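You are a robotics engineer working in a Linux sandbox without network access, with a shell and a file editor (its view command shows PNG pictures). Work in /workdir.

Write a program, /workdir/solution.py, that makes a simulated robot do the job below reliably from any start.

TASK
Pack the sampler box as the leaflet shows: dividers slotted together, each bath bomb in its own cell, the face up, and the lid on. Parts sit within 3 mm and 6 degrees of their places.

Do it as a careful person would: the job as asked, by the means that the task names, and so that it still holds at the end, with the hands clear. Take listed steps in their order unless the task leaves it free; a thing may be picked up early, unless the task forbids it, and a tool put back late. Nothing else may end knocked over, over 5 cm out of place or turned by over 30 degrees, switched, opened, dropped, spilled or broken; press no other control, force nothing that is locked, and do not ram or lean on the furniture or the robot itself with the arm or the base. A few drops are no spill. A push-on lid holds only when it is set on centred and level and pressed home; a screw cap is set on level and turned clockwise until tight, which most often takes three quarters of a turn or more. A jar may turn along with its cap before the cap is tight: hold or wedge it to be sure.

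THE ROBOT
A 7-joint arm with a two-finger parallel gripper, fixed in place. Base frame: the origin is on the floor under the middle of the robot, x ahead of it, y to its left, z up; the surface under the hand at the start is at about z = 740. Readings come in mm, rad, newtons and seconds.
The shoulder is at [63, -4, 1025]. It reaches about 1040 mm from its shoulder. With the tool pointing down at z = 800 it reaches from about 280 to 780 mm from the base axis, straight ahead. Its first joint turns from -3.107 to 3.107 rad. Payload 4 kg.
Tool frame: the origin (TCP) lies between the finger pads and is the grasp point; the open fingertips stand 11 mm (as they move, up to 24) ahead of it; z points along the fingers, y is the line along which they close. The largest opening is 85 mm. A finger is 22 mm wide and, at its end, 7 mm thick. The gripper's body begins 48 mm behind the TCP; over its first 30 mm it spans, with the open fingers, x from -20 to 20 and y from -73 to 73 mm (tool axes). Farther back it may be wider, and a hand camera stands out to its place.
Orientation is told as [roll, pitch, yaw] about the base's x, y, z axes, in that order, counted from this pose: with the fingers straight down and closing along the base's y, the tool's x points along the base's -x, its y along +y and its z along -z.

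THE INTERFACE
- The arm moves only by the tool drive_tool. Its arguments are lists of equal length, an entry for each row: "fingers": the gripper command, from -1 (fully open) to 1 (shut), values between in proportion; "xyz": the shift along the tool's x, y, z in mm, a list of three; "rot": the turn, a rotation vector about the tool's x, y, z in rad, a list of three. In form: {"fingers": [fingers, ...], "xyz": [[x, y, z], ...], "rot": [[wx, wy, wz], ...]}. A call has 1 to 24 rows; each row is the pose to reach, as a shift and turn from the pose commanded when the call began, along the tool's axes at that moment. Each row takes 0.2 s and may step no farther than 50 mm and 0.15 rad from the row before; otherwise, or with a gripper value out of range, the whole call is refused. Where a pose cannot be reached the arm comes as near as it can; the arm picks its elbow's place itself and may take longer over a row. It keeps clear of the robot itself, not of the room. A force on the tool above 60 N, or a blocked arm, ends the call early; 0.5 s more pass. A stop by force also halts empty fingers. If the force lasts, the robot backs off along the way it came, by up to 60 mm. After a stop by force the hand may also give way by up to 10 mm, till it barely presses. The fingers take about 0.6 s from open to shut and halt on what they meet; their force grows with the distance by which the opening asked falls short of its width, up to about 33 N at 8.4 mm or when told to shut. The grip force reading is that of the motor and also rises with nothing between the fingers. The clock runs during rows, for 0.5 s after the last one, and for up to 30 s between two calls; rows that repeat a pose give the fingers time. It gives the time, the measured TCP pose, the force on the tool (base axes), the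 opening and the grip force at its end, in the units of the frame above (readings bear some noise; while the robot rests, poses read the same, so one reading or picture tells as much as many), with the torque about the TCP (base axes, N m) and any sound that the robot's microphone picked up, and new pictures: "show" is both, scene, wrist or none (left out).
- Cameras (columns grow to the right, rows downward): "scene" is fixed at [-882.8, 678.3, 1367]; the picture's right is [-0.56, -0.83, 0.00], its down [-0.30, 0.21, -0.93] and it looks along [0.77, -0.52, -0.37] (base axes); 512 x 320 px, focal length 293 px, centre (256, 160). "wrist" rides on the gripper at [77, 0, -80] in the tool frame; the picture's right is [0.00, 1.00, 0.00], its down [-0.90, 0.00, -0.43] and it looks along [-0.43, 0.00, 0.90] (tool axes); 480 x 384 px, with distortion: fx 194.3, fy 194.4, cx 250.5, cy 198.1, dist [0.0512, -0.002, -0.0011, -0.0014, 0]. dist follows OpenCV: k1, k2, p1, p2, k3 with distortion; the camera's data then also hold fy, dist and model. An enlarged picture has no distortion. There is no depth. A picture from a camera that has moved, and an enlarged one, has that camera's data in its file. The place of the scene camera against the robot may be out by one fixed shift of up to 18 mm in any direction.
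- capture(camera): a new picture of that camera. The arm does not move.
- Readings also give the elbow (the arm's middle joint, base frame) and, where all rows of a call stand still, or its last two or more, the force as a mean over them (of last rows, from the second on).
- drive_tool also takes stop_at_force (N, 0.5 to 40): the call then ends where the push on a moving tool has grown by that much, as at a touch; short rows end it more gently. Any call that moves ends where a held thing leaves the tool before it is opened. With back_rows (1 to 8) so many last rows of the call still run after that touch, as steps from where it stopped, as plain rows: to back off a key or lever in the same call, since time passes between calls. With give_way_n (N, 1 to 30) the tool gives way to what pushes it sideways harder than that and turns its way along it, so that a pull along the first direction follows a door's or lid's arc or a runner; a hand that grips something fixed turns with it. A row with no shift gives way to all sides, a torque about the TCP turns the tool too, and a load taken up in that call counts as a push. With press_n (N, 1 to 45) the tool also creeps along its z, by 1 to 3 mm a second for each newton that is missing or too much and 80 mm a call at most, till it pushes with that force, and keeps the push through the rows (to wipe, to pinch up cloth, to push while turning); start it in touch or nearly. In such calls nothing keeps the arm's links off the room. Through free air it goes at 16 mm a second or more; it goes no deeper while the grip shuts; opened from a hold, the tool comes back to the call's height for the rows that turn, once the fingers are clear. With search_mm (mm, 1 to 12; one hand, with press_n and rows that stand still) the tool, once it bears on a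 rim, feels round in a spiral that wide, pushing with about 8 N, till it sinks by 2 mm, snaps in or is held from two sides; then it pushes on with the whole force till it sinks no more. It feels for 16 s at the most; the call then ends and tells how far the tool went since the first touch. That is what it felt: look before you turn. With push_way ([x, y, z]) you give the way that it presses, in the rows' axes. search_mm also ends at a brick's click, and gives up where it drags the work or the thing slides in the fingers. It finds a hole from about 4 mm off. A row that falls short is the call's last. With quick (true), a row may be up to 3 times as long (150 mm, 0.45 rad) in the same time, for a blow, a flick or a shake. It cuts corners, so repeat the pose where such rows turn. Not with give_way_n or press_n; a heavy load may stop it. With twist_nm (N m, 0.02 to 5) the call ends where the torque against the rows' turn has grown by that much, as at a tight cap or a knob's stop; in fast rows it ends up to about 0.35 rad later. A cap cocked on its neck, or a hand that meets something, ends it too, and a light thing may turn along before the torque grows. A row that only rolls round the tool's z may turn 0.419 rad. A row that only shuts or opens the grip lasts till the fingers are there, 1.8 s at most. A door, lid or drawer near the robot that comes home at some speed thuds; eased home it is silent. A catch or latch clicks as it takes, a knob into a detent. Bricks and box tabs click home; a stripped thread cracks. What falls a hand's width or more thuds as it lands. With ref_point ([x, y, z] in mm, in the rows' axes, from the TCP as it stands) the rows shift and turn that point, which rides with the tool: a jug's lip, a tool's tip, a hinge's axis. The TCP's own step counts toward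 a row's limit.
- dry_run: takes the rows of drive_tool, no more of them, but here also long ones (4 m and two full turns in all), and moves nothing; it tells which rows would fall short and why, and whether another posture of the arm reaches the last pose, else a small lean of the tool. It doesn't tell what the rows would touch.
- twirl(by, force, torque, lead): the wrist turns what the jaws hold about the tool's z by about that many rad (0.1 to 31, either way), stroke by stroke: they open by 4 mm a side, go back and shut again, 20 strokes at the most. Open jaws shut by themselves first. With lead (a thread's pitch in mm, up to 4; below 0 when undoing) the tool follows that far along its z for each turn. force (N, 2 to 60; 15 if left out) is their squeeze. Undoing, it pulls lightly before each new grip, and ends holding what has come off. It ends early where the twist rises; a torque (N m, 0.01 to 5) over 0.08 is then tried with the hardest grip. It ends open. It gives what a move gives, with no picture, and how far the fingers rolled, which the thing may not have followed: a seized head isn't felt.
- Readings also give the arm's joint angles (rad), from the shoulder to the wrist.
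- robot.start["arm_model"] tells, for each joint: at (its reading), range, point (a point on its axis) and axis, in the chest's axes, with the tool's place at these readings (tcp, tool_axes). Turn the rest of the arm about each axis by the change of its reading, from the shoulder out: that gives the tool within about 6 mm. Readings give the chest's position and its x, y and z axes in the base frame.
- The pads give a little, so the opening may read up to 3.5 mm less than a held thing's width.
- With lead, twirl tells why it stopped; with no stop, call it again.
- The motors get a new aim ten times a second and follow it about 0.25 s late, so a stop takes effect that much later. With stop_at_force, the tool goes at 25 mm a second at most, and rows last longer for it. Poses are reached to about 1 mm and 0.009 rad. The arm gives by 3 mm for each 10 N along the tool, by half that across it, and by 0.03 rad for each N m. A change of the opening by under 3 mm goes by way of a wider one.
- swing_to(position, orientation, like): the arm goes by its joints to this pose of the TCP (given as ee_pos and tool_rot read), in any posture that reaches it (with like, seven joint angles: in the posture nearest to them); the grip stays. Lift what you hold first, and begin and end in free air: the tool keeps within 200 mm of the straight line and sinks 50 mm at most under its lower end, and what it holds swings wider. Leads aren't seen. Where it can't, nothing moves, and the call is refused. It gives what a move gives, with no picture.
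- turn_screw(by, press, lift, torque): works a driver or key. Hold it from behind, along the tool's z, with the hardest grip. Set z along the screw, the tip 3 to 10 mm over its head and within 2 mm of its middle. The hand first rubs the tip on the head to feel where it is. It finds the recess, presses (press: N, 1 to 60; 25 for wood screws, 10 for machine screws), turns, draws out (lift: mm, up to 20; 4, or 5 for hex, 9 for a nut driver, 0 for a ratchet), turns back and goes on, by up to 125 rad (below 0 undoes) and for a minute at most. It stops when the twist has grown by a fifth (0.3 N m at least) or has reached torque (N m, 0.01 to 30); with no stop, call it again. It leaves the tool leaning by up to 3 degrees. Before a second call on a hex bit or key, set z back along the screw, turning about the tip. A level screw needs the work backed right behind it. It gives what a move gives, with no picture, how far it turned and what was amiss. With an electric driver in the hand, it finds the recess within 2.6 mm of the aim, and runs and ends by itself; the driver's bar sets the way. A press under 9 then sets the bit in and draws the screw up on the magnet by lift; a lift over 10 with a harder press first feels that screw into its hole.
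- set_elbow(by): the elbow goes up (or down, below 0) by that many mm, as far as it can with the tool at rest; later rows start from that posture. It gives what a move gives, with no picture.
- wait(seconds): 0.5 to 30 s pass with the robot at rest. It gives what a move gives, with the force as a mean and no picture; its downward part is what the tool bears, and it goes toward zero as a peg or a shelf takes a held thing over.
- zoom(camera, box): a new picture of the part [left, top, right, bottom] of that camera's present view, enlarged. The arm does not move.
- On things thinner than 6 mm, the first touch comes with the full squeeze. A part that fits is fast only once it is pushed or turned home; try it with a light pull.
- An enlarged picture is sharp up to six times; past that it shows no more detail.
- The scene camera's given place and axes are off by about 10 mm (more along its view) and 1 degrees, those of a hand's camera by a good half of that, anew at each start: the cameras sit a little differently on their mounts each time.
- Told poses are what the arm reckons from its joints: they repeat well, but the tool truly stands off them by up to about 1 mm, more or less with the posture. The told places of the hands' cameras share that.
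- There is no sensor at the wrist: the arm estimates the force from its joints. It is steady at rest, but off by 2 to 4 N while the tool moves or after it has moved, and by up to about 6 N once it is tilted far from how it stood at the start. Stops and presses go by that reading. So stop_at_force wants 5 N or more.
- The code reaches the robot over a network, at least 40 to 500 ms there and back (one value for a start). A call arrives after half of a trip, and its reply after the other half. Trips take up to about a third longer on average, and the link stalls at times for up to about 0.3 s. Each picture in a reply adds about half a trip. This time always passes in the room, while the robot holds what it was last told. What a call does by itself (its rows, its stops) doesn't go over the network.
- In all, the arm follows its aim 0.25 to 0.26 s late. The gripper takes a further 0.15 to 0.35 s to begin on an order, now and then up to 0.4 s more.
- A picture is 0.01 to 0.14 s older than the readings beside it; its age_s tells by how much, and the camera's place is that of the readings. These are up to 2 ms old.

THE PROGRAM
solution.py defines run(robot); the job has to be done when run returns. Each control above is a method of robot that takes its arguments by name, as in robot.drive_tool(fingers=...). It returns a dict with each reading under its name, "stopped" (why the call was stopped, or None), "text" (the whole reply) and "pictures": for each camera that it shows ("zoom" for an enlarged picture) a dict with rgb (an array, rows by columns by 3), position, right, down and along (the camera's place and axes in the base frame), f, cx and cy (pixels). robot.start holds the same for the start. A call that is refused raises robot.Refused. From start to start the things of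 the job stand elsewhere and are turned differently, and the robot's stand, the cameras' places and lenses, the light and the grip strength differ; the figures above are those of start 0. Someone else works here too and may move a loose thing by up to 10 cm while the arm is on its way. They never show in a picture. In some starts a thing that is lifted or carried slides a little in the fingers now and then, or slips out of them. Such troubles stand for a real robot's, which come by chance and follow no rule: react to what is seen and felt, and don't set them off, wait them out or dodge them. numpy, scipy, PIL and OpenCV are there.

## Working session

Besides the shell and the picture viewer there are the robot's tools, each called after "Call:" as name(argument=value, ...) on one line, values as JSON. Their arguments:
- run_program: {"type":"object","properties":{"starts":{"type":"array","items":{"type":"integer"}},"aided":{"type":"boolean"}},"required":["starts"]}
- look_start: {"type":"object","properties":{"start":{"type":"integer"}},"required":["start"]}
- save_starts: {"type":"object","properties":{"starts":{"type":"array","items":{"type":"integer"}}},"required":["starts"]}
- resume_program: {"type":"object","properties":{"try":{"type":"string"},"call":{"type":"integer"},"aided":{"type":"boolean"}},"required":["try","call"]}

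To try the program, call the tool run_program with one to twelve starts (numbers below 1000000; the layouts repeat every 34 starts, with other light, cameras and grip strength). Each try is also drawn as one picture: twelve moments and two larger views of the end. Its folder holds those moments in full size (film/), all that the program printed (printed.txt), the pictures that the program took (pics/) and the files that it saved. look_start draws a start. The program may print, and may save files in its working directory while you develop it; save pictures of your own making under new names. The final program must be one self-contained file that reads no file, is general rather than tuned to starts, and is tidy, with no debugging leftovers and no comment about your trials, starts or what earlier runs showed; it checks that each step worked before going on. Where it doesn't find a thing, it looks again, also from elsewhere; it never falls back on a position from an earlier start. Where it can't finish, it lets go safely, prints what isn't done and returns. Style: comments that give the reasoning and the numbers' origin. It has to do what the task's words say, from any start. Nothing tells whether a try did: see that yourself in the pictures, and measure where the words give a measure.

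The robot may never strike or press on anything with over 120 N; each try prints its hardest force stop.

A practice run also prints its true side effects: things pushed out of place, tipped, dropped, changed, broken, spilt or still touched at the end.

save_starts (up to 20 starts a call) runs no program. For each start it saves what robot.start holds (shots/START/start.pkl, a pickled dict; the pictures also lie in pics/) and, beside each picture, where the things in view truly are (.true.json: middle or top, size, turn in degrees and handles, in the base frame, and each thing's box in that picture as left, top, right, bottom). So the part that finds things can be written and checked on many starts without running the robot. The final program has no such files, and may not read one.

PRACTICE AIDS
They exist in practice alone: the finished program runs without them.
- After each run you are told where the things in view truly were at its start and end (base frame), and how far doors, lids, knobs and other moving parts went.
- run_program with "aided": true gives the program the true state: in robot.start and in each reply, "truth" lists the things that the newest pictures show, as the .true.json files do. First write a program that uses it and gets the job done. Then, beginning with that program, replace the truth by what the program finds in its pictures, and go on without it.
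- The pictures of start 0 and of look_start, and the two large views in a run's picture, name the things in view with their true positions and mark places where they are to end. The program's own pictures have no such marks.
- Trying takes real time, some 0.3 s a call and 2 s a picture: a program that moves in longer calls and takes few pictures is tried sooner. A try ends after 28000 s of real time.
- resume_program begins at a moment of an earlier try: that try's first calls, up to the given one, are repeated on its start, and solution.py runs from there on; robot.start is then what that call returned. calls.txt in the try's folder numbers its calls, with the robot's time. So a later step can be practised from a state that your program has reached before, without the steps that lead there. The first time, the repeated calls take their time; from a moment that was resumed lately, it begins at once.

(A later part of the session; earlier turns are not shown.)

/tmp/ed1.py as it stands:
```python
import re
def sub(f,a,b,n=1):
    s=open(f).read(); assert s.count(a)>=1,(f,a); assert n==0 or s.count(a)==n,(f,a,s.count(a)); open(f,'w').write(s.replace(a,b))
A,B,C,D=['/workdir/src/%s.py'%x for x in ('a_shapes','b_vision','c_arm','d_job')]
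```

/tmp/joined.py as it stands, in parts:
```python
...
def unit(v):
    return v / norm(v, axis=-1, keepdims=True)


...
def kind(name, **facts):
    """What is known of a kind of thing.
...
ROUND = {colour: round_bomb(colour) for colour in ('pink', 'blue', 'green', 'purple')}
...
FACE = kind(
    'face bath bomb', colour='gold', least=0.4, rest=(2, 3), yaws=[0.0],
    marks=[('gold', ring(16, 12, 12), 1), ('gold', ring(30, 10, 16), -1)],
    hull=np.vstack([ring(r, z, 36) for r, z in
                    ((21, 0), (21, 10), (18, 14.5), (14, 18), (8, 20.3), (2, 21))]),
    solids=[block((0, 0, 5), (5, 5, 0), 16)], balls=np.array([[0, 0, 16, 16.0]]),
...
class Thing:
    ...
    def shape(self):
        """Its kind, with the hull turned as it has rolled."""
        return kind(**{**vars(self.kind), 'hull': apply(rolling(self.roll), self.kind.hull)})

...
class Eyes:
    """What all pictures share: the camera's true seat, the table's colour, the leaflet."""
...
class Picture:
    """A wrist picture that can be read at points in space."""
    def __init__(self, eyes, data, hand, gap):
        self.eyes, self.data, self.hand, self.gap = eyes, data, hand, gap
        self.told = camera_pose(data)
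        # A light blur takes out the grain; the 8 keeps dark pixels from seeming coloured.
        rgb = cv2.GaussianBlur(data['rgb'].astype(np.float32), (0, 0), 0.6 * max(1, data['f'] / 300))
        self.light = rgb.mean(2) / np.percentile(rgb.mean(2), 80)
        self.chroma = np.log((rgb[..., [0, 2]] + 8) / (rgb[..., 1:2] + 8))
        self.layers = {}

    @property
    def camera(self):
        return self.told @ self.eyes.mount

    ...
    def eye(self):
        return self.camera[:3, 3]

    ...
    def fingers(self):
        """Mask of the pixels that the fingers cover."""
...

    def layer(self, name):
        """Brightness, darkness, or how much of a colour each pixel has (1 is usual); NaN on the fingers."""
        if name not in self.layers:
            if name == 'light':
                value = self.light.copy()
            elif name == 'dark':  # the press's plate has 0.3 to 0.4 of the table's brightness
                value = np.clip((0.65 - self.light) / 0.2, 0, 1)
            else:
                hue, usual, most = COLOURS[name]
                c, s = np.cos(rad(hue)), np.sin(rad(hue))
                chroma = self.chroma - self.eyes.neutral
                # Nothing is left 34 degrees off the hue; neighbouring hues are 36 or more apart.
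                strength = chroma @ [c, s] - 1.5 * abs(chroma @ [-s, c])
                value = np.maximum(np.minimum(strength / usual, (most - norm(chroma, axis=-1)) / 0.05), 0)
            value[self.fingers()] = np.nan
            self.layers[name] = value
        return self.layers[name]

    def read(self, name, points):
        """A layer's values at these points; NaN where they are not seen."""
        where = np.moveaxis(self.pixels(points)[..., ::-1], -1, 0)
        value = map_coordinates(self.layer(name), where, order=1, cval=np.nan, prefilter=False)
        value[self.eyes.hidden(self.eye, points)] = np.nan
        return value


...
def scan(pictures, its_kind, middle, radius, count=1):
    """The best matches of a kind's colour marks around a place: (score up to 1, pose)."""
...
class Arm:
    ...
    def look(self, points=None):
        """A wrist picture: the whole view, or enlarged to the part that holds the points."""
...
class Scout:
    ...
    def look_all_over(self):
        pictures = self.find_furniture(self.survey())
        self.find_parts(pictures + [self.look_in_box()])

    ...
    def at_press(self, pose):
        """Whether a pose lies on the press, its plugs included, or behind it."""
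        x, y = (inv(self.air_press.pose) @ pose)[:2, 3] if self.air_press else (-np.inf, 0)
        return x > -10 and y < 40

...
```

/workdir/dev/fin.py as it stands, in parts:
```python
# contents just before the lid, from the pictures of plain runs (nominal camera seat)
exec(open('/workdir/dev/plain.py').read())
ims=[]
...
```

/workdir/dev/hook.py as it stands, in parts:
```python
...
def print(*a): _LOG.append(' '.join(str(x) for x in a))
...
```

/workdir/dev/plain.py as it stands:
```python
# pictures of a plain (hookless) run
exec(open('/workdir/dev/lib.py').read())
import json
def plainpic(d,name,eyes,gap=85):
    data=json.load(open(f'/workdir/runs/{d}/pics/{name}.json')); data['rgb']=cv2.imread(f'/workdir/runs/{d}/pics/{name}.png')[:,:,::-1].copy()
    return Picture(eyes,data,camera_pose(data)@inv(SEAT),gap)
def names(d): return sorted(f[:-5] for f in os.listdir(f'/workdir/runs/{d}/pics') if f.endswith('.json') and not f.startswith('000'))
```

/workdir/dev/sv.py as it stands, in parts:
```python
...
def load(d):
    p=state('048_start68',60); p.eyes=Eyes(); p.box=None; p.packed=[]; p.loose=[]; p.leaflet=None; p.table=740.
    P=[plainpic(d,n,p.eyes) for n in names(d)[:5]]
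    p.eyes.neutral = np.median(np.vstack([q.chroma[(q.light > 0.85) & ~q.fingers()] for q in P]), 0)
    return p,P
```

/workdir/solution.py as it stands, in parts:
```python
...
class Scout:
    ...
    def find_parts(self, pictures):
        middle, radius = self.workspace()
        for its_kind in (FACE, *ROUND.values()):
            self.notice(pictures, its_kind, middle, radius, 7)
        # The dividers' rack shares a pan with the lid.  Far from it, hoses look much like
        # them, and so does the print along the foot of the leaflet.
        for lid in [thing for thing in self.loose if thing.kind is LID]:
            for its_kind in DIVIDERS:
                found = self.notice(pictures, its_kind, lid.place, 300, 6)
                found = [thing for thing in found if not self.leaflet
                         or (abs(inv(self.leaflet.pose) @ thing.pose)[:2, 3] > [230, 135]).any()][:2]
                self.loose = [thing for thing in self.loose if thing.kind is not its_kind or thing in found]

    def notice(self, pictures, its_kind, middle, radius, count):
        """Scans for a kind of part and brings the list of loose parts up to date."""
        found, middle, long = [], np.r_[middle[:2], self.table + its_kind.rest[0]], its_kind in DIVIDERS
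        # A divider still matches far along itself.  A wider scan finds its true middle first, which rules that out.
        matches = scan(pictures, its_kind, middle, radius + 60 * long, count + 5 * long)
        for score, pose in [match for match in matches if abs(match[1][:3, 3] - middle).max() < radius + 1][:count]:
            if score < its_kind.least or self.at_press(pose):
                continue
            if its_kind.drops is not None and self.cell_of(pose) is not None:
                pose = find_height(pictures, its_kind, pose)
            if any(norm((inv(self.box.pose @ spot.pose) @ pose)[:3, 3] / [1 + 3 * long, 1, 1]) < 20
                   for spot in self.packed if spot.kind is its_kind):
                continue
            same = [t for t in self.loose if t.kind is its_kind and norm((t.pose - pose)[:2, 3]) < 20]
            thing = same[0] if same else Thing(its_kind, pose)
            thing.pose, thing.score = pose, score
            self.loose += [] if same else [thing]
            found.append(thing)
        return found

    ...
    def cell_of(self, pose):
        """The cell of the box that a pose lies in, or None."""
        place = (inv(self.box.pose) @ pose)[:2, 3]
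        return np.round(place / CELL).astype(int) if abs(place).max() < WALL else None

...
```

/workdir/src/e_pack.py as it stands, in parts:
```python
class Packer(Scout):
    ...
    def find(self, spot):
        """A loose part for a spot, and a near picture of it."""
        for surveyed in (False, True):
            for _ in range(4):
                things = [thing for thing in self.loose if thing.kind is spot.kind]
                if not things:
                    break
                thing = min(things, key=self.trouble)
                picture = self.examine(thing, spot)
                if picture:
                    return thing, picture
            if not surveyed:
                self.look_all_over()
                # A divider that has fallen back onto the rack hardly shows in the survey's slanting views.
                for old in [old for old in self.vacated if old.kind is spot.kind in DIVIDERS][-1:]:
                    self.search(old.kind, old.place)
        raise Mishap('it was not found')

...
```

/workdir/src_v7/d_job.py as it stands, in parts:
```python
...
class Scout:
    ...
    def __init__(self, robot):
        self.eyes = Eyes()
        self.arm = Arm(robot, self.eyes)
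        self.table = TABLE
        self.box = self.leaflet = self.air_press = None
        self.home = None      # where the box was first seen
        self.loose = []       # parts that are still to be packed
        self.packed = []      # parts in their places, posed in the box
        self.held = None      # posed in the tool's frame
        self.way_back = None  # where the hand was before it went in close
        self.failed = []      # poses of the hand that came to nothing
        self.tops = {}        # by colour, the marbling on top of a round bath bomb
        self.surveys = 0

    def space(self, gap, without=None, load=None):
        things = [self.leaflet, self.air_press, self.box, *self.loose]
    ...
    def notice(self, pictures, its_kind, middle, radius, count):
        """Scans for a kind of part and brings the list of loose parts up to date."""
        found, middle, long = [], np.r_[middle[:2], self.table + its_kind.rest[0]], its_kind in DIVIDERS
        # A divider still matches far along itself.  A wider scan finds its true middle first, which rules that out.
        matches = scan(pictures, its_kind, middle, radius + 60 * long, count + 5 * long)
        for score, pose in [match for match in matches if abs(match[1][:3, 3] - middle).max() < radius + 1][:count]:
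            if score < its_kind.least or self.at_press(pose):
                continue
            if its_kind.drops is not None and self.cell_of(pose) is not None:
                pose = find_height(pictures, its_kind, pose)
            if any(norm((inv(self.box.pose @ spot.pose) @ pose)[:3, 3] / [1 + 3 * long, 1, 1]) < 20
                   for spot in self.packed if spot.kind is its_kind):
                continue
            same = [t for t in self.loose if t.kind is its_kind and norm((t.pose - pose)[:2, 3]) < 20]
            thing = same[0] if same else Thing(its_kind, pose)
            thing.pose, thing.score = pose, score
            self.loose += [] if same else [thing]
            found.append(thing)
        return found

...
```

View /workdir/pics/m.png

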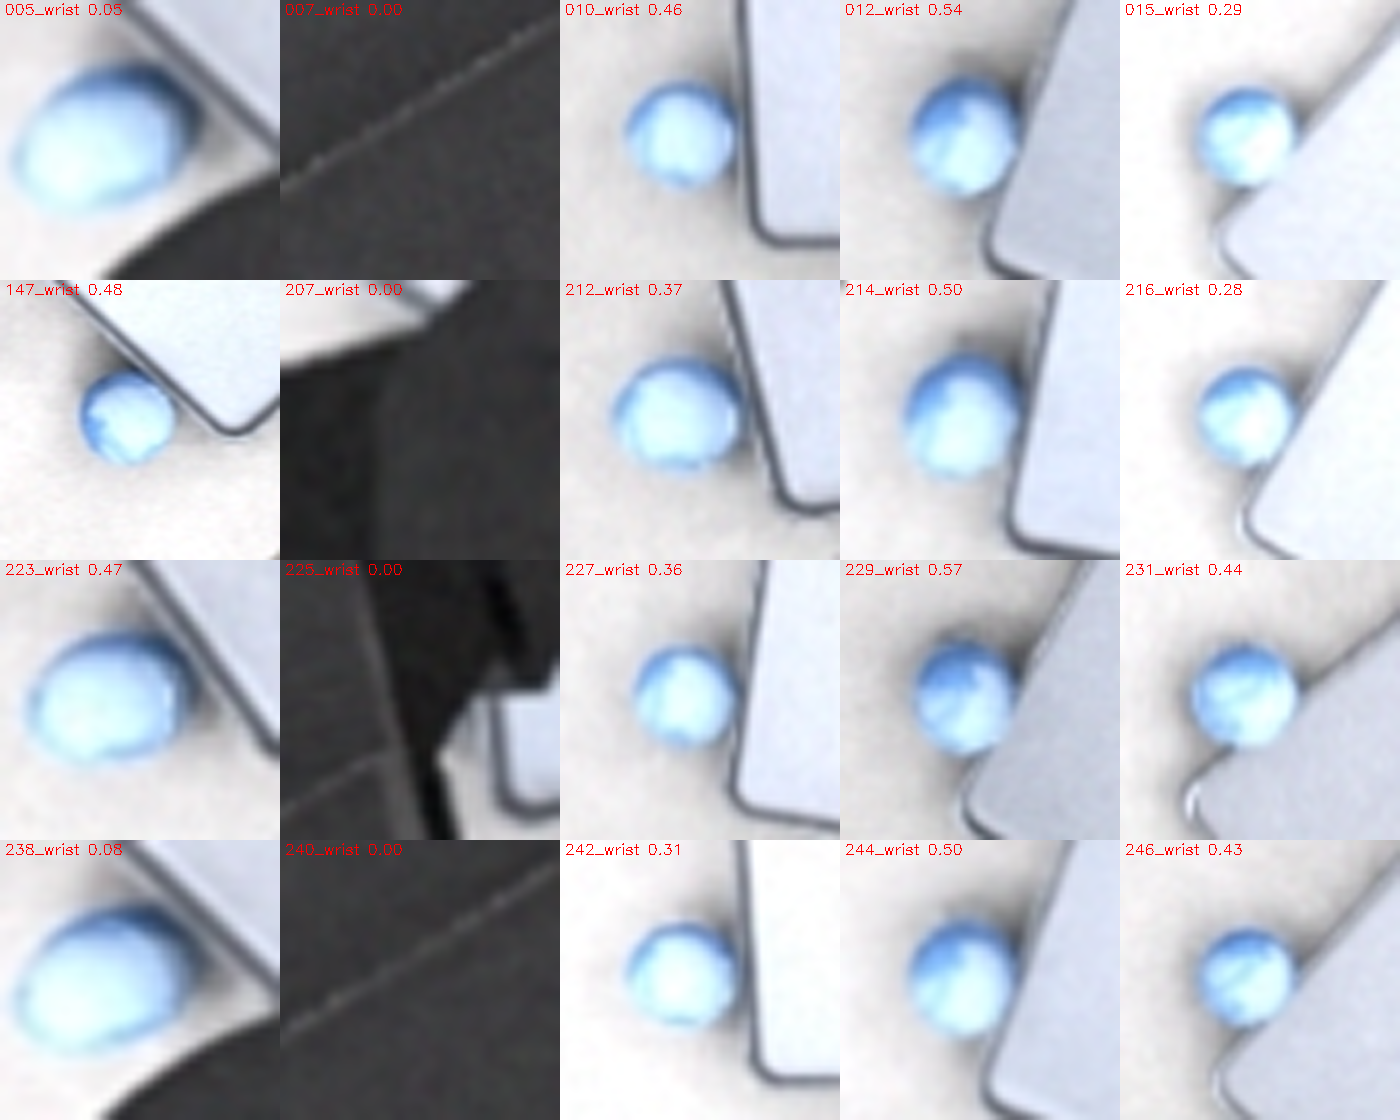

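```bash
cd /workdir && cat dev/lib.py | head -40; python3 - <<'E'
exec(open('/tmp/ed1.py').read())
sub(B,"""        self.chroma = np.log((rgb[..., [0, 2]] + 8) / (rgb[..., 1:2] + 8))
""","""        self.chroma = np.log((rgb[..., [0, 2]] + 8) / (rgb[..., 1:2] + 8))
        self.burnt = np.clip((rgb - 245) / 6, 0, 1)  # by channel, whether it is over-exposed
""")
sub(B,"""                chroma = self.chroma - self.eyes.neutral
""","""                chroma = self.restored(self.chroma - self.eyes.neutral, c, s)
""")
sub(B,"""    def layer(self, name):
""","""    def restored(self, chroma, c, s):
        \"\"\"Over-exposure cuts off a colour's brightest channel and so shifts its hue (cosine c, sine s).

        Where that channel alone is cut off, gives back to it what the other two call for.
        \"\"\"
        channel = np.argmax([c, 0, s])
        way = np.array([(1, 0), (-1, -1), (0, 1)][channel])
        alone = self.burnt[..., channel] * (1 - np.delete(self.burnt, channel, 2).max(2))
        return chroma + (alone * np.clip(-(chroma @ [-s, c]) / (way @ [-s, c]), 0, 0.2))[..., None] * way

    def layer(self, name):
""")
E
cat > /tmp/cmp.py <<'E'
exec(open('/workdir/dev/plain.py').read())
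from multiprocessing import Pool
NEW=Picture.restored
def one(d):
    eyes=Eyes(); N=sorted(names(d),key=lambda n:int(n.split('_')[0]))
    N=[n for n in N if 'wrist' in n][:5]; out=[]
    res={}
    for tag in 'old','new':
        Picture.restored=NEW if tag=='new' else (lambda self,ch,c,s:ch)
        P=[plainpic(d,n,eyes) for n in N]
        eyes.neutral=np.median(np.vstack([p.chroma[(p.light > 0.85) & ~p.fingers()] for p in P]), 0)
        res[tag]={k.colour:scan(P,k,np.array([493,376,742.]),560,4) for k in (FACE,*ROUND.values())}
    burnt=np.mean([(p.burnt.max(2)>.5).mean() for p in P])
    s=d+' burnt %.2f '%burnt
    ch=False
    for c in res['old']:
        a=[x[0] for x in res['old'][c]]; b=[x[0] for x in res['new'][c]]
        if abs(np.subtract(a,b)).max()>0.025 or a[0 if c=='gold' else 1]<0.55:
            s+='\n    %s '%c+' '.join('%.2f@%d,%d'%(x[0],*x[1][:2,3]) for x in res['old'][c])+'  ->  '+' '.join('%.2f@%d,%d'%(x[0],*x[1][:2,3]) for x in res['new'][c])
    return s
D=sorted(os.path.basename(x) for a in ('049','054','060','061') for x in glob.glob(f'/workdir/runs/{a}_*'))
with Pool(8) as p:
    for s in p.map(one,D): print(s)
E
nproc; time python3 /tmp/cmp.py
```

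```text
import sys,pickle,glob,os,time
src=''.join(open(f).read() for f in sorted(glob.glob('/workdir/src/[a-e]_*.py')))
exec(compile(src,'/tmp/joined.py','exec')); open('/tmp/joined.py','w').write(src)
def told_hand(last):
    T=frame(last['ee_pos']); T[:3,:3]=Rotation.from_euler('xyz',last['tool_rot']).as_matrix()*[-1,1,-1]; return T
_s=pickle.load(open('/workdir/shots/5/start.pkl','rb')); SEAT=inv(told_hand(_s))@camera_pose(_s['pictures']['wrist'])
def oldpic(eyes,d,n,gap=85):
    v=pickle.load(open(f'/workdir/runs/{d}/{n}.pkl','rb')); p=Picture(eyes,v['pic'],camera_pose(v['pic'])@inv(SEAT),gap); p.truth=v['last'].get('truth',[]); return p
def draw(p,things=(),scale=2,mask=True,edges=True,pts=None):
    im=p.data['rgb'][:,:,::-1].copy()
    if mask: im[p.fingers()]=(im[p.fingers()]*.7+[60,0,0]).astype(np.uint8)
    im=cv2.resize(im,None,fx=scale,fy=scale,interpolation=cv2.INTER_CUBIC)
    def dot(P,c):
        for q in (p.pixels(P)+.5)*scale-.5: cv2.circle(im,tuple(int(round(v*16)) for v in q),16,c,-1,cv2.LINE_AA,4)
    for k,pose in things:
        for e in k.edges: dot(apply(pose,e[1]),(0,0,255))
        if k.hull is not None: dot(outline(p,apply(pose,k.hull))[0],(0,0,255))
        if k is LEAFLET:
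            for T,h,r in k.solids: dot(apply(pose@T,grid([-1,-.5,0,.5,1],[-1,1],[-1,1])*h),(255,0,0))
    if pts is not None: dot(pts,(0,255,0))
    return im
def sheet(ims,cols,name='m'):
    h=max(i.shape[0] for i in ims); w=max(i.shape[1] for i in ims)
    ims=[cv2.copyMakeBorder(i,0,h-i.shape[0],0,w-i.shape[1],0) for i in ims]
    while len(ims)%cols: ims.append(np.zeros_like(ims[0]))
    cv2.imwrite(f'/workdir/pics/{name}.png',np.vstack([np.hstack(ims[i:i+cols]) for i in range(0,len(ims),cols)]))
def show(pose): return '(%.1f %.1f %.1f | %.1f tilt %.1f)'%(*pose[:3,3],np.degrees(yaw_of(pose)),np.degrees(tilt_of(pose)))
def loadlog(d):
    L=pickle.load(open(f'/workdir/runs/{d}/log.pkl','rb'))
    for l in [l for l in L if l[0]!='start']:
        for p in (l[2].get('pictures') or {}).values(): p['rgb']=cv2.imdecode(p['rgb'],1)
    return L
def logpic(L,n,eyes):
    last=[l[2] for l in L[:n+1] if 'ee_pos' in l[2]][-1]; r=L[n][2]
    p=Picture(eyes,list(r['pictures'].values())[-1],told_pose(last),last['finger_gap']); p.truth=r.get('truth',[]); return p
import io
def state(d,n,**kw):
    class R: pass
    K=[BOX,EMPTY_BOX,LEAFLET,TEAL,GOLD,FACE,LID,*ROUND.values(),*sum(STEPS,[]),PRESS]
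    class U(pickle.Unpickler):
2
049_start79 burnt 0.00 
    blue 0.67@382,457 0.65@349,535 0.48@391,934 0.32@823,715  ->  0.71@349,535 0.69@382,457 0.48@391,934 0.32@823,715
049_start80 burnt 0.07 
    pink 0.76@460,220 0.60@295,565 0.51@775,193 0.40@826,241  ->  0.84@463,223 0.80@295,565 0.51@775,193 0.40@826,241
    blue 0.81@118,655 0.60@214,589 0.52@322,922 0.30@1048,547  ->  0.85@121,655 0.63@214,589 0.52@322,922 0.30@1048,547
    green 0.69@265,463 0.68@103,517 0.29@784,628 0.28@568,319  ->  0.80@265,460 0.76@103,514 0.29@784,628 0.28@568,319
049_start81 burnt 0.00 
    pink 0.79@712,367 0.70@421,577 0.69@898,76 0.43@919,313  ->  0.80@712,367 0.73@421,577 0.69@898,76 0.43@919,313
    green 0.78@571,118 0.73@196,511 0.49@949,511 0.31@694,280  ->  0.78@571,118 0.77@196,511 0.49@949,511 0.31@694,280
049_start82 burnt 0.00 
049_start83 burnt 0.00 
049_start84 burnt 0.00 
049_start85 burnt 0.00 
    pink 0.84@199,739 0.83@424,367 0.47@847,268 0.42@910,316  ->  0.91@199,739 0.88@424,367 0.47@847,268 0.42@910,316
049_start86 burnt 0.01 
049_start87 burnt 0.02 
    gold 0.58@166,649 0.24@628,115 0.22@712,37 0.16@670,76  ->  0.60@166,649 0.24@628,115 0.22@712,37 0.18@403,256
    pink 0.71@352,439 0.63@280,418 0.58@769,175 0.40@715,124  ->  0.88@352,436 0.87@283,415 0.58@769,175 0.40@715,124
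    blue 0.68@280,328 0.53@409,904 0.51@265,919 0.51@556,379  ->  0.74@283,328 0.53@409,904 0.51@265,919 0.51@556,379
    green 0.77@112,571 0.61@472,451 0.26@493,253 0.24@880,853  ->  0.89@115,571 0.63@472,451 0.26@493,253 0.24@880,853
049_start88 burnt 0.00 
049_start89 burnt 0.00 
049_start90 burnt 0.16 
    gold 0.69@82,505 0.25@610,109 0.23@706,16 0.19@652,70  ->  0.72@82,505 0.25@610,109 0.23@706,16 0.20@532,316
    pink 0.93@1033,571 0.71@460,115 0.59@430,544 0.51@760,166  ->  0.93@1033,571 0.81@460,115 0.75@430,541 0.51@760,166
    blue 0.81@997,604 0.59@262,922 0.58@409,910 0.50@76,604  ->  0.81@997,604 0.63@76,607 0.59@262,922 0.58@409,910
    green 0.82@307,271 0.72@961,640 0.54@181,478 0.33@952,544  ->  0.91@307,274 0.79@181,481 0.72@961,640 0.33@952,541
054_start102 burnt 0.00 
    pink 0.87@1027,427 0.83@145,409 0.81@109,499 0.58@745,88  ->  0.87@1027,427 0.84@148,409 0.83@109,499 0.58@745,88
    blue 0.73@991,460 0.70@280,286 0.65@232,343 0.56@412,829  ->  0.73@991,460 0.71@235,343 0.71@280,286 0.56@412,829
054_start103 burnt 0.00 
054_start106 burnt 0.00 
054_start110 burnt 0.00 
054_start112 burnt 0.01 
    pink 0.71@421,427 0.63@853,190 0.60@235,622 0.45@919,412  ->  0.81@421,427 0.72@238,622 0.63@853,190 0.45@919,412
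    green 0.74@322,418 0.69@541,514 0.30@928,619 0.26@676,295  ->  0.74@322,418 0.72@541,514 0.30@928,619 0.26@676,295
054_start113 burnt 0.00 
    pink 0.87@328,667 0.84@394,628 0.51@829,244 0.41@880,292  ->  0.88@328,667 0.87@394,628 0.51@829,244 0.41@880,292
054_start114 burnt 0.00 
054_start117 burnt 0.03 
    pink 0.87@430,139 0.85@484,409 0.58@832,73 0.41@766,118  ->  0.94@484,412 0.91@433,139 0.58@832,73 0.41@766,118
    blue 0.79@235,541 0.73@196,445 0.51@520,925 0.48@484,826  ->  0.83@235,541 0.77@199,448 0.51@520,925 0.48@484,826
    green 0.84@364,430 0.79@226,331 0.26@538,340 0.26@1042,409  ->  0.86@226,331 0.86@364,427 0.26@538,340 0.26@1042,409
054_start119 burnt 0.00 
    blue 0.49@382,604 0.47@328,496 0.30@862,754 0.27@637,433  ->  0.50@382,604 0.49@328,496 0.30@862,754 0.27@637,433
054_start123 burnt 0.01 
054_start124 burnt 0.00 
054_start135 burnt 0.01 
    pink 0.88@493,271 0.87@433,379 0.65@898,157 0.41@943,109  ->  0.90@433,379 0.90@493,271 0.65@898,157 0.41@943,109
060_start136 burnt 0.01 
    green 0.90@964,496 0.77@361,478 0.75@325,178 0.31@955,412  ->  0.90@964,496 0.80@325,178 0.77@361,478 0.31@955,412
060_start137 burnt 0.00 
    gold 0.50@439,517 0.41@271,910 0.21@679,37 0.21@757,-44  ->  0.50@439,517 0.41@271,910 0.21@679,37 0.21@757,-44
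060_start138 burnt 0.01 
    blue 0.64@550,577 0.58@403,394 0.52@454,853 0.43@307,868  ->  0.77@553,580 0.65@406,394 0.52@454,853 0.43@307,868
    green 0.79@355,451 0.76@457,466 0.32@868,466 0.28@658,298  ->  0.81@457,466 0.80@355,451 0.32@868,466 0.28@658,298
060_start139 burnt 0.00 
060_start140 burnt 0.08 
    pink 0.80@574,166 0.75@496,259 0.51@850,193 0.42@883,427  ->  0.89@574,163 0.85@496,259 0.51@850,193 0.42@883,427
    blue 0.63@457,328 0.57@370,313 0.50@433,898 0.49@517,934  ->  0.77@460,325 0.74@373,310 0.50@433,898 0.49@517,934
    green 0.65@511,724 0.63@409,409 0.35@910,658 0.28@673,292  ->  0.86@409,409 0.85@517,727 0.35@910,658 0.28@673,292
060_start141 burnt 0.00 
060_start142 burnt 0.01 
    pink 0.91@685,271 0.81@157,376 0.58@805,91 0.41@853,145  ->  0.91@685,271 0.88@157,376 0.58@805,91 0.41@853,145
060_start143 burnt 0.00 
    gold 0.53@340,364 0.20@604,343 0.16@679,115 0.14@784,46  ->  0.53@340,364 0.20@604,343 0.16@679,115 0.14@784,46
    pink 0.87@241,478 0.82@241,670 0.53@832,166 0.42@880,217  ->  0.89@241,478 0.86@241,670 0.53@832,166 0.42@880,217
    blue 0.64@316,541 0.61@412,526 0.57@478,913 0.48@334,931  ->  0.68@316,541 0.65@412,526 0.57@478,913 0.48@334,931
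060_start144 burnt 0.01 
    pink 0.87@367,274 0.86@478,529 0.53@904,685 0.53@754,214  ->  0.89@478,529 0.89@367,274 0.53@904,685 0.53@754,214
    green 0.78@148,676 0.74@277,664 0.41@853,769 0.28@607,385  ->  0.80@277,664 0.78@148,676 0.41@853,769 0.28@607,385
060_start145 burnt 0.03 
    pink 0.64@550,463 0.60@583,409 0.51@820,184 0.46@877,232  ->  0.67@550,466 0.60@583,409 0.51@820,184 0.46@877,232
    blue 0.52@361,901 0.51@322,388 0.47@307,493 0.33@451,934  ->  0.69@319,391 0.62@304,490 0.52@361,901 0.33@451,934
    green 0.69@232,367 0.63@241,457 0.32@478,382 0.26@478,226  ->  0.88@235,364 0.84@244,454 0.32@478,382 0.26@478,226
060_start146 burnt 0.01 
    pink 0.73@241,619 0.70@427,421 0.46@859,181 0.44@925,412  ->  0.82@241,619 0.70@427,421 0.46@859,181 0.44@925,412
    blue 0.56@355,562 0.52@460,490 0.49@436,892 0.49@520,934  ->  0.58@355,565 0.54@460,490 0.49@436,892 0.49@520,934
060_start147 burnt 0.00 
    pink 0.90@400,616 0.88@334,655 0.57@820,229 0.45@874,175  ->  0.92@337,652 0.92@397,616 0.57@820,229 0.45@874,175
    green 0.83@436,247 0.76@436,766 0.30@853,661 0.25@592,334  ->  0.83@436,247 0.78@436,766 0.30@853,661 0.25@592,334
061_start148 burnt 0.00 
061_start149 burnt 0.01 
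061_start150 burnt 0.00 
061_start151 burnt 0.12 
    pink 0.84@484,415 0.76@433,145 0.56@832,79 0.41@787,19  ->  0.88@484,415 0.82@430,145 0.56@832,79 0.41@787,19
    blue 0.52@523,934 0.49@478,832 0.45@337,844 0.42@235,547  ->  0.57@235,547 0.56@193,451 0.52@523,934 0.49@478,832
    green 0.73@220,334 0.73@361,433 0.30@1051,409 0.28@544,346  ->  0.83@361,433 0.80@223,334 0.30@1051,409 0.28@544,346
    purple 0.85@388,535 0.81@391,199 0.28@583,316 0.28@505,226  ->  0.89@388,535 0.84@391,196 0.29@505,229 0.29@583,307
061_start152 burnt 0.01 
    blue 0.71@322,430 0.70@454,403 0.53@553,895 0.51@412,910  ->  0.74@454,403 0.74@322,430 0.53@553,895 0.51@412,910
    green 0.80@289,616 0.75@496,274 0.44@958,559 0.28@748,322  ->  0.87@286,616 0.80@496,274 0.44@958,559 0.28@748,322
061_start153 burnt 0.00 
061_start154 burnt 0.00 
    gold 0.53@283,580 0.38@154,934 0.17@418,226 0.15@553,88  ->  0.53@283,580 0.38@154,934 0.17@418,226 0.15@553,88
061_start155 burnt 0.00 
061_start156 burnt 0.00 
061_start157 burnt 0.00 
061_start158 burnt 0.00 
    gold 0.54@82,502 0.21@607,106 0.19@688,25 0.17@70,841  ->  0.54@82,502 0.21@607,106 0.19@688,25 0.17@70,841
    pink 0.86@1003,544 0.81@457,115 0.72@424,535 0.63@748,166  ->  0.86@1003,544 0.81@457,115 0.76@424,535 0.63@748,166
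061_start159 burnt 0.00 
real	0m40.459s
user	1m13.049s
sys	0m6.724s
```

```bash
cd /workdir && python3 - <<'E'
exec(open('/tmp/ed1.py').read())
E='/workdir/src/e_pack.py'
sub(D,"""        self.surveys = 0
""","""        self.surveys = 0
        self.missed = set()   # names of the kinds that were not found where they were looked for
""")
sub(D,"""        # A divider still matches far along itself.""","""        # Glare may pale a bath bomb.  Once one is missed, all that matches better than a dot (0.3) gets a look.
        least = its_kind.least * (0.75 if its_kind.drops is not None and its_kind.name in self.missed else 1)
        # A divider still matches far along itself.""")
sub(D,"if score < its_kind.least or self.at_press(pose):","if score < least or self.at_press(pose):")
sub(E,"""            if not surveyed:
                self.look_all_over()
""","""            if not surveyed:
                self.missed.add(spot.kind.name)
                self.look_all_over()
""")
E
cat > /tmp/cmp2.py <<'E'
exec(open('/workdir/dev/plain.py').read())
from multiprocessing import Pool
def one(d):
    eyes=Eyes(); N=sorted(names(d),key=lambda n:int(n.split('_')[0]))
    P=[plainpic(d,n,eyes) for n in [n for n in N if 'wrist' in n][:5]]
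    eyes.neutral=np.median(np.vstack([p.chroma[(p.light > 0.85) & ~p.fingers()] for p in P]), 0)
    rows=[]
    for n in N:
        if 'zoom' not in n: continue
        f=json.load(open(f'/workdir/runs/{d}/pics/{n}.json'))['f']
        if not 300<f<520: continue
        p=plainpic(d,n,eyes,40)
        ray=p.camera[:3,:3]@unit(np.array([(p.light.shape[1]/2-p.data['cx'])/p.data['f'],(p.light.shape[0]/2-p.data['cy'])/p.data['f'],1]))
        mid=p.eye+ray*(760-p.eye[2])/ray[2]; mid[2]=742
        sc={k.colour:scan([p],k,mid,15)[0][0] for k in (FACE,*ROUND.values())}
        o=sorted(sc,key=sc.get)[::-1]
        if sc[o[0]]>0.3: rows.append('%s%.2f/%s%.2f'%(o[0][:2],sc[o[0]],o[1][:2],sc[o[1]]))
    return d+' '+' '.join(rows)
with Pool(2) as p:
    for s in p.map(one,['061_start151','054_start119','060_start146','060_start145','049_start90','060_start140','049_start80','054_start117']): print(s)
E
time python3 /tmp/cmp2.py; python3 dev/fin.py 061_start148 061_start149 061_start150 061_start152 061_start153 061_start154 061_start155 061_start156 061_start157 061_start158 061_start159
```

```text
061_start151 pu0.31/go0.18 go0.38/gr0.05 go0.34/pu0.25 go0.39/gr0.07 go0.36/pu0.26 gr0.91/pu0.00 gr0.38/pu0.23 go0.40/gr0.04 pu0.93/bl0.03 go0.41/gr0.03 gr0.91/pu0.00 pi0.87/pu0.07
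054_start119 pu0.31/go0.22 pu0.31/go0.23 go0.35/pu0.28 pi0.91/go0.00 gr0.87/go0.01 bl0.73/gr0.00 go0.86/bl0.04 pu0.91/pi0.01 pu0.92/pi0.01 gr0.85/go0.01 pi0.91/go0.00 bl0.78/pu0.00 pi0.64/pu0.04 pi0.56/bl0.04
060_start146 bl0.31/go0.09 go0.38/pu0.23 pu0.32/go0.25 gr0.84/bl0.03 pi0.93/pu0.03 bl0.72/pu0.00 pu0.92/pi0.01 pu0.90/pi0.01 go0.83/bl0.03 bl0.73/pu0.00 pi0.91/pu0.00 go0.43/gr0.16 gr0.85/bl0.12 gr0.39/pu0.34 gr0.49/pu0.30
060_start145 go0.41/gr0.05 go0.30/pu0.30 go0.42/gr0.05 go0.32/pu0.25 go0.41/gr0.04 bl0.73/pu0.00 go0.39/gr0.04 go0.42/gr0.04 pu0.94/pi0.01 gr0.86/bl0.01 go0.31/pu0.08 pu0.36/pi0.23 bl0.75/pu0.00 pi0.67/bl0.04
049_start90 go0.38/pu0.26 go0.39/pu0.26 pi0.93/go0.01 gr0.85/go0.01 bl0.87/pu0.12 go0.83/bl0.03 pu0.90/pi0.01 pu0.93/pi0.01 pu0.93/pi0.01 gr0.88/bl0.03 go0.31/pu0.26 pi0.93/pu0.03 bl0.74/pu0.00
060_start140 go0.33/pu0.27 go0.32/pu0.30 pi0.91/pu0.00 gr0.82/bl0.05 bl0.84/pi0.00 pu0.90/pi0.01 pu0.91/bl0.02 go0.83/bl0.01 go0.34/pi0.11 bl0.83/pu0.01 gr0.86/go0.00 gr0.85/go0.00
049_start80 bl0.31/go0.19 go0.40/pu0.31 go0.43/gr0.07 go0.40/pu0.31 gr0.91/bl0.02 gr0.36/go0.21 pi0.93/pu0.01 bl0.74/pu0.01 go0.41/gr0.06 pu0.92/pi0.01 go0.43/gr0.05 go0.39/gr0.06 go0.63/gr0.10 go0.61/gr0.11
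054_start117 pu0.31/gr0.08 go0.35/pu0.28 go0.37/bl0.15 go0.33/pu0.24 gr0.93/bl0.02 go0.33/bl0.18 pi0.92/pu0.04 pu0.92/pi0.01 go0.37/pu0.16 pu0.93/bl0.04 go0.37/pu0.26 go0.59/pu0.18 go0.62/bl0.16 gr0.85/bl0.02 gr0.59/go0.15 gr0.62/go0.15
061_start148 rim 1.00 [2.3 1.  1.7 0.6 2.2 0.6 0.4 1.  0.6] face turn 2
061_start149 rim 0.98 [1.1 2.1 2.3 2.2 1.3 1.2 0.9 0.7 1. ] face turn 2
061_start150 rim 1.00 [0.7 1.9 1.  1.9 1.1 0.8 1.8 1.8 1.3] face turn -3
061_start152 rim 0.97 [1.7 1.7 1.  1.2 1.6 0.6 0.2 0.7 1.7] face turn 4
061_start153 rim 1.00 [1.1 1.8 2.3 1.2 0.6 0.3 1.  0.6 0.9] face turn -3
061_start154 rim 1.00 [1.2 1.4 1.3 0.1 2.  2.  0.6 1.  0.5] face turn 3
061_start155 rim 0.99 [0.7 0.8 1.5 0.9 2.1 1.5 1.1 1.1 1.1] face turn -2
061_start156 rim 1.00 [1.9 1.4 1.7 1.1 0.5 1.2 0.7 0.9 1.8] face turn -1
061_start157 rim 1.00 [2.2 1.6 1.3 0.7 1.7 1.3 0.8 0.8 1.4] face turn 5
061_start158 rim 1.00 [1.7 1.  1.3 0.8 2.7 1.3 1.3 0.3 0.5] face turn 1
061_start159 rim 0.96 [2.6 0.5 1.5 1.8 2.4 0.7 1.1 0.3 0.7] face turn -3
real	0m10.736s
user	0m18.521s
sys	0m0.651s
```

View /workdir/pics/m.png

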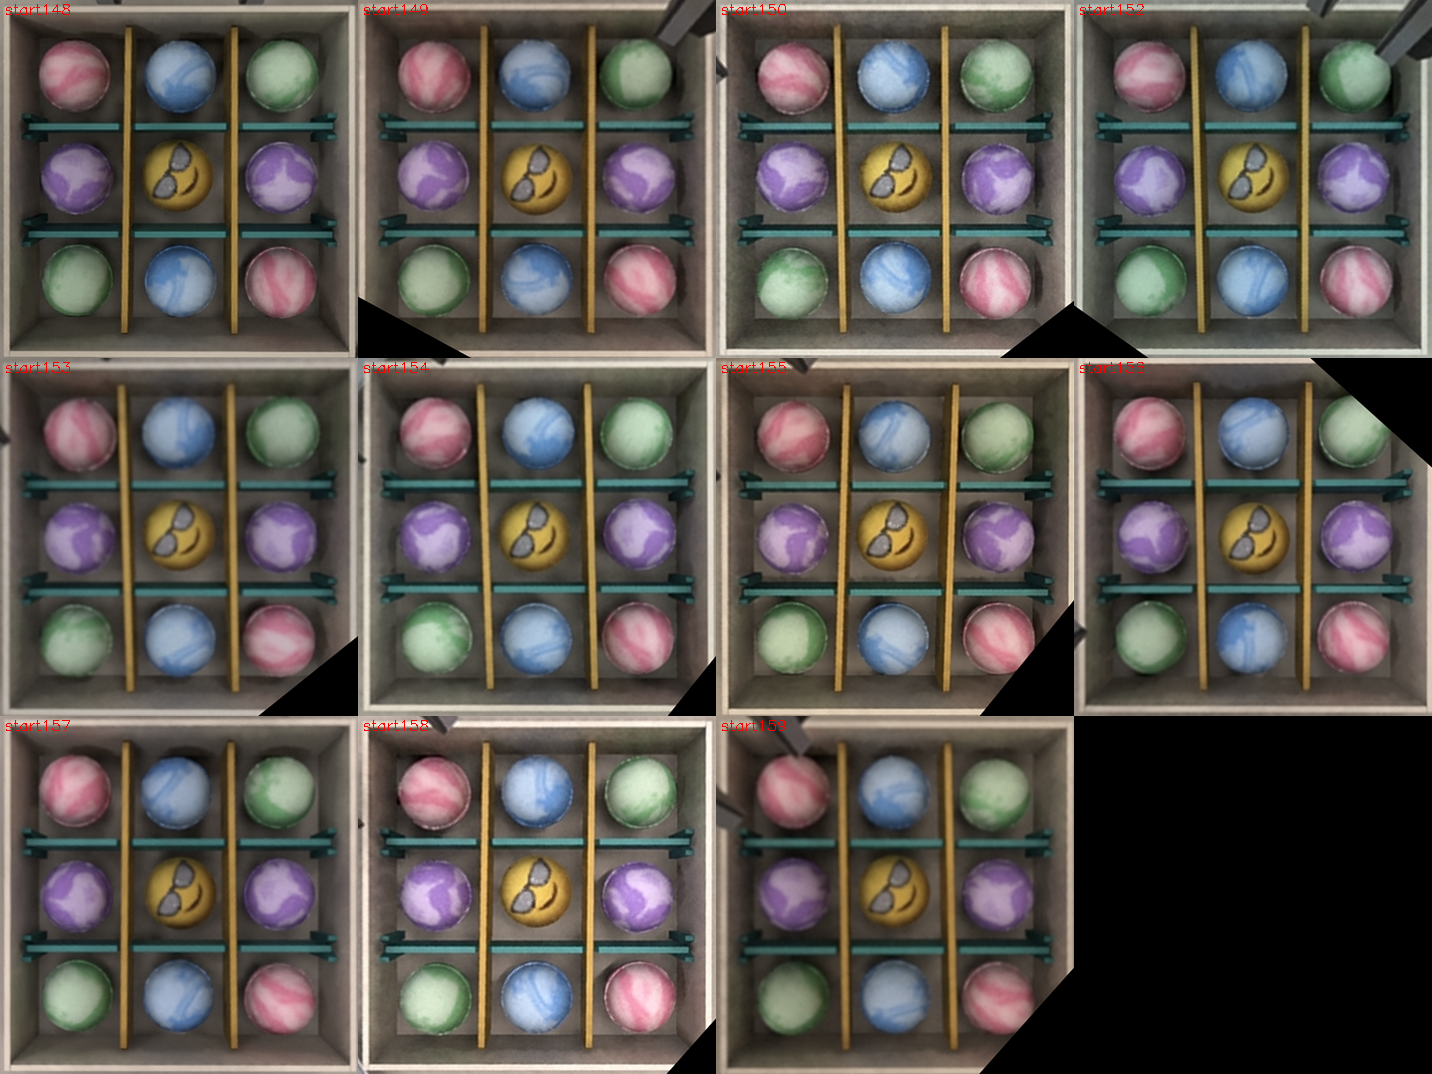

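```bash
cd /workdir && python3 - <<'E'
exec(open('/tmp/ed1.py').read())
sub(D,"""        # Glare may pale a bath bomb.  Once one is missed, all that matches better than a dot (0.3) gets a look.
        least = its_kind.least * (0.75 if its_kind.drops is not None and its_kind.name in self.missed else 1)
""","")
sub(D,"if score < least or self.at_press(pose):","if score < ease * its_kind.least or self.at_press(pose):")
sub(D,"""    def notice(self, pictures, its_kind, middle, radius, count):
        \"\"\"Scans for a kind of part and brings the list of loose parts up to date.\"\"\"
""","""    def notice(self, pictures, its_kind, middle, radius, count, ease=1.0):
        \"\"\"Scans for a kind of part and brings the list of loose parts up to date.

        ease: the share of the kind's least score that is asked for outside the box.
        \"\"\"
""")
sub(D,"""            if its_kind.drops is not None and self.cell_of(pose) is not None:
                pose = find_height""","""            if its_kind.drops is not None and self.cell_of(pose) is not None:
                if score < its_kind.least:  # a dot matches nearly that well
                    continue
                pose = find_height""")
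sub(D,"""            self.notice(pictures, its_kind, middle, radius, 7)
""","""            # From afar, glare may pale a bath bomb: once one is missed, weaker matches get a near look too.
            self.notice(pictures, its_kind, middle, radius, 7, 0.7 if its_kind.name in self.missed else 1)
""")
E
cat src/[a-e]_*.py > solution.py; diff plain_v8.py solution.py; awk 'length>120' solution.py; cp solution.py plain_v9.py; cp -r src src_v9; python3 -c "
import solution"; grep -n "pink\|no room" runs/061_start148/printed.txt | head -3
```

```text
470a471
>         self.burnt = np.clip((rgb - 245) / 6, 0, 1)  # by channel, whether it is over-exposed
503a505,514
>     def restored(self, chroma, c, s):
>         """Over-exposure cuts off a colour's brightest channel and so shifts its hue (cosine c, sine s).
> 
>         Where that channel alone is cut off, gives back to it what the other two call for.
>         """
>         channel = np.argmax([c, 0, s])
>         way = np.array([(1, 0), (-1, -1), (0, 1)][channel])
>         alone = self.burnt[..., channel] * (1 - np.delete(self.burnt, channel, 2).max(2))
>         return chroma + (alone * np.clip(-(chroma @ [-s, c]) / (way @ [-s, c]), 0, 0.2))[..., None] * way
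> 
514c525
<                 chroma = self.chroma - self.eyes.neutral
---
>                 chroma = self.restored(self.chroma - self.eyes.neutral, c, s)
1053a1065
>         self.missed = set()   # names of the kinds that were not found where they were looked for
1154c1166,1167
<             self.notice(pictures, its_kind, middle, radius, 7)
---
>             # From afar, glare may pale a bath bomb: once one is missed, weaker matches get a near look too.
>             self.notice(pictures, its_kind, middle, radius, 7, 0.7 if its_kind.name in self.missed else 1)
1164,1165c1177,1181
<     def notice(self, pictures, its_kind, middle, radius, count):
<         """Scans for a kind of part and brings the list of loose parts up to date."""
---
>     def notice(self, pictures, its_kind, middle, radius, count, ease=1.0):
>         """Scans for a kind of part and brings the list of loose parts up to date.
> 
>         ease: the share of the kind's least score that is asked for outside the box.
>         """
1170c1186
<             if score < its_kind.least or self.at_press(pose):
---
>             if score < ease * its_kind.least or self.at_press(pose):
1172a1189,1190
>                 if score < its_kind.least:  # a dot matches nearly that well
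>                     continue
1498a1517
>                 self.missed.add(spot.kind.name)
2:pink bath bomb: it slipped out of the fingers
3:pink bath bomb: the hand finds no room for it
4:pink bath bomb: the hand finds no room for it
```

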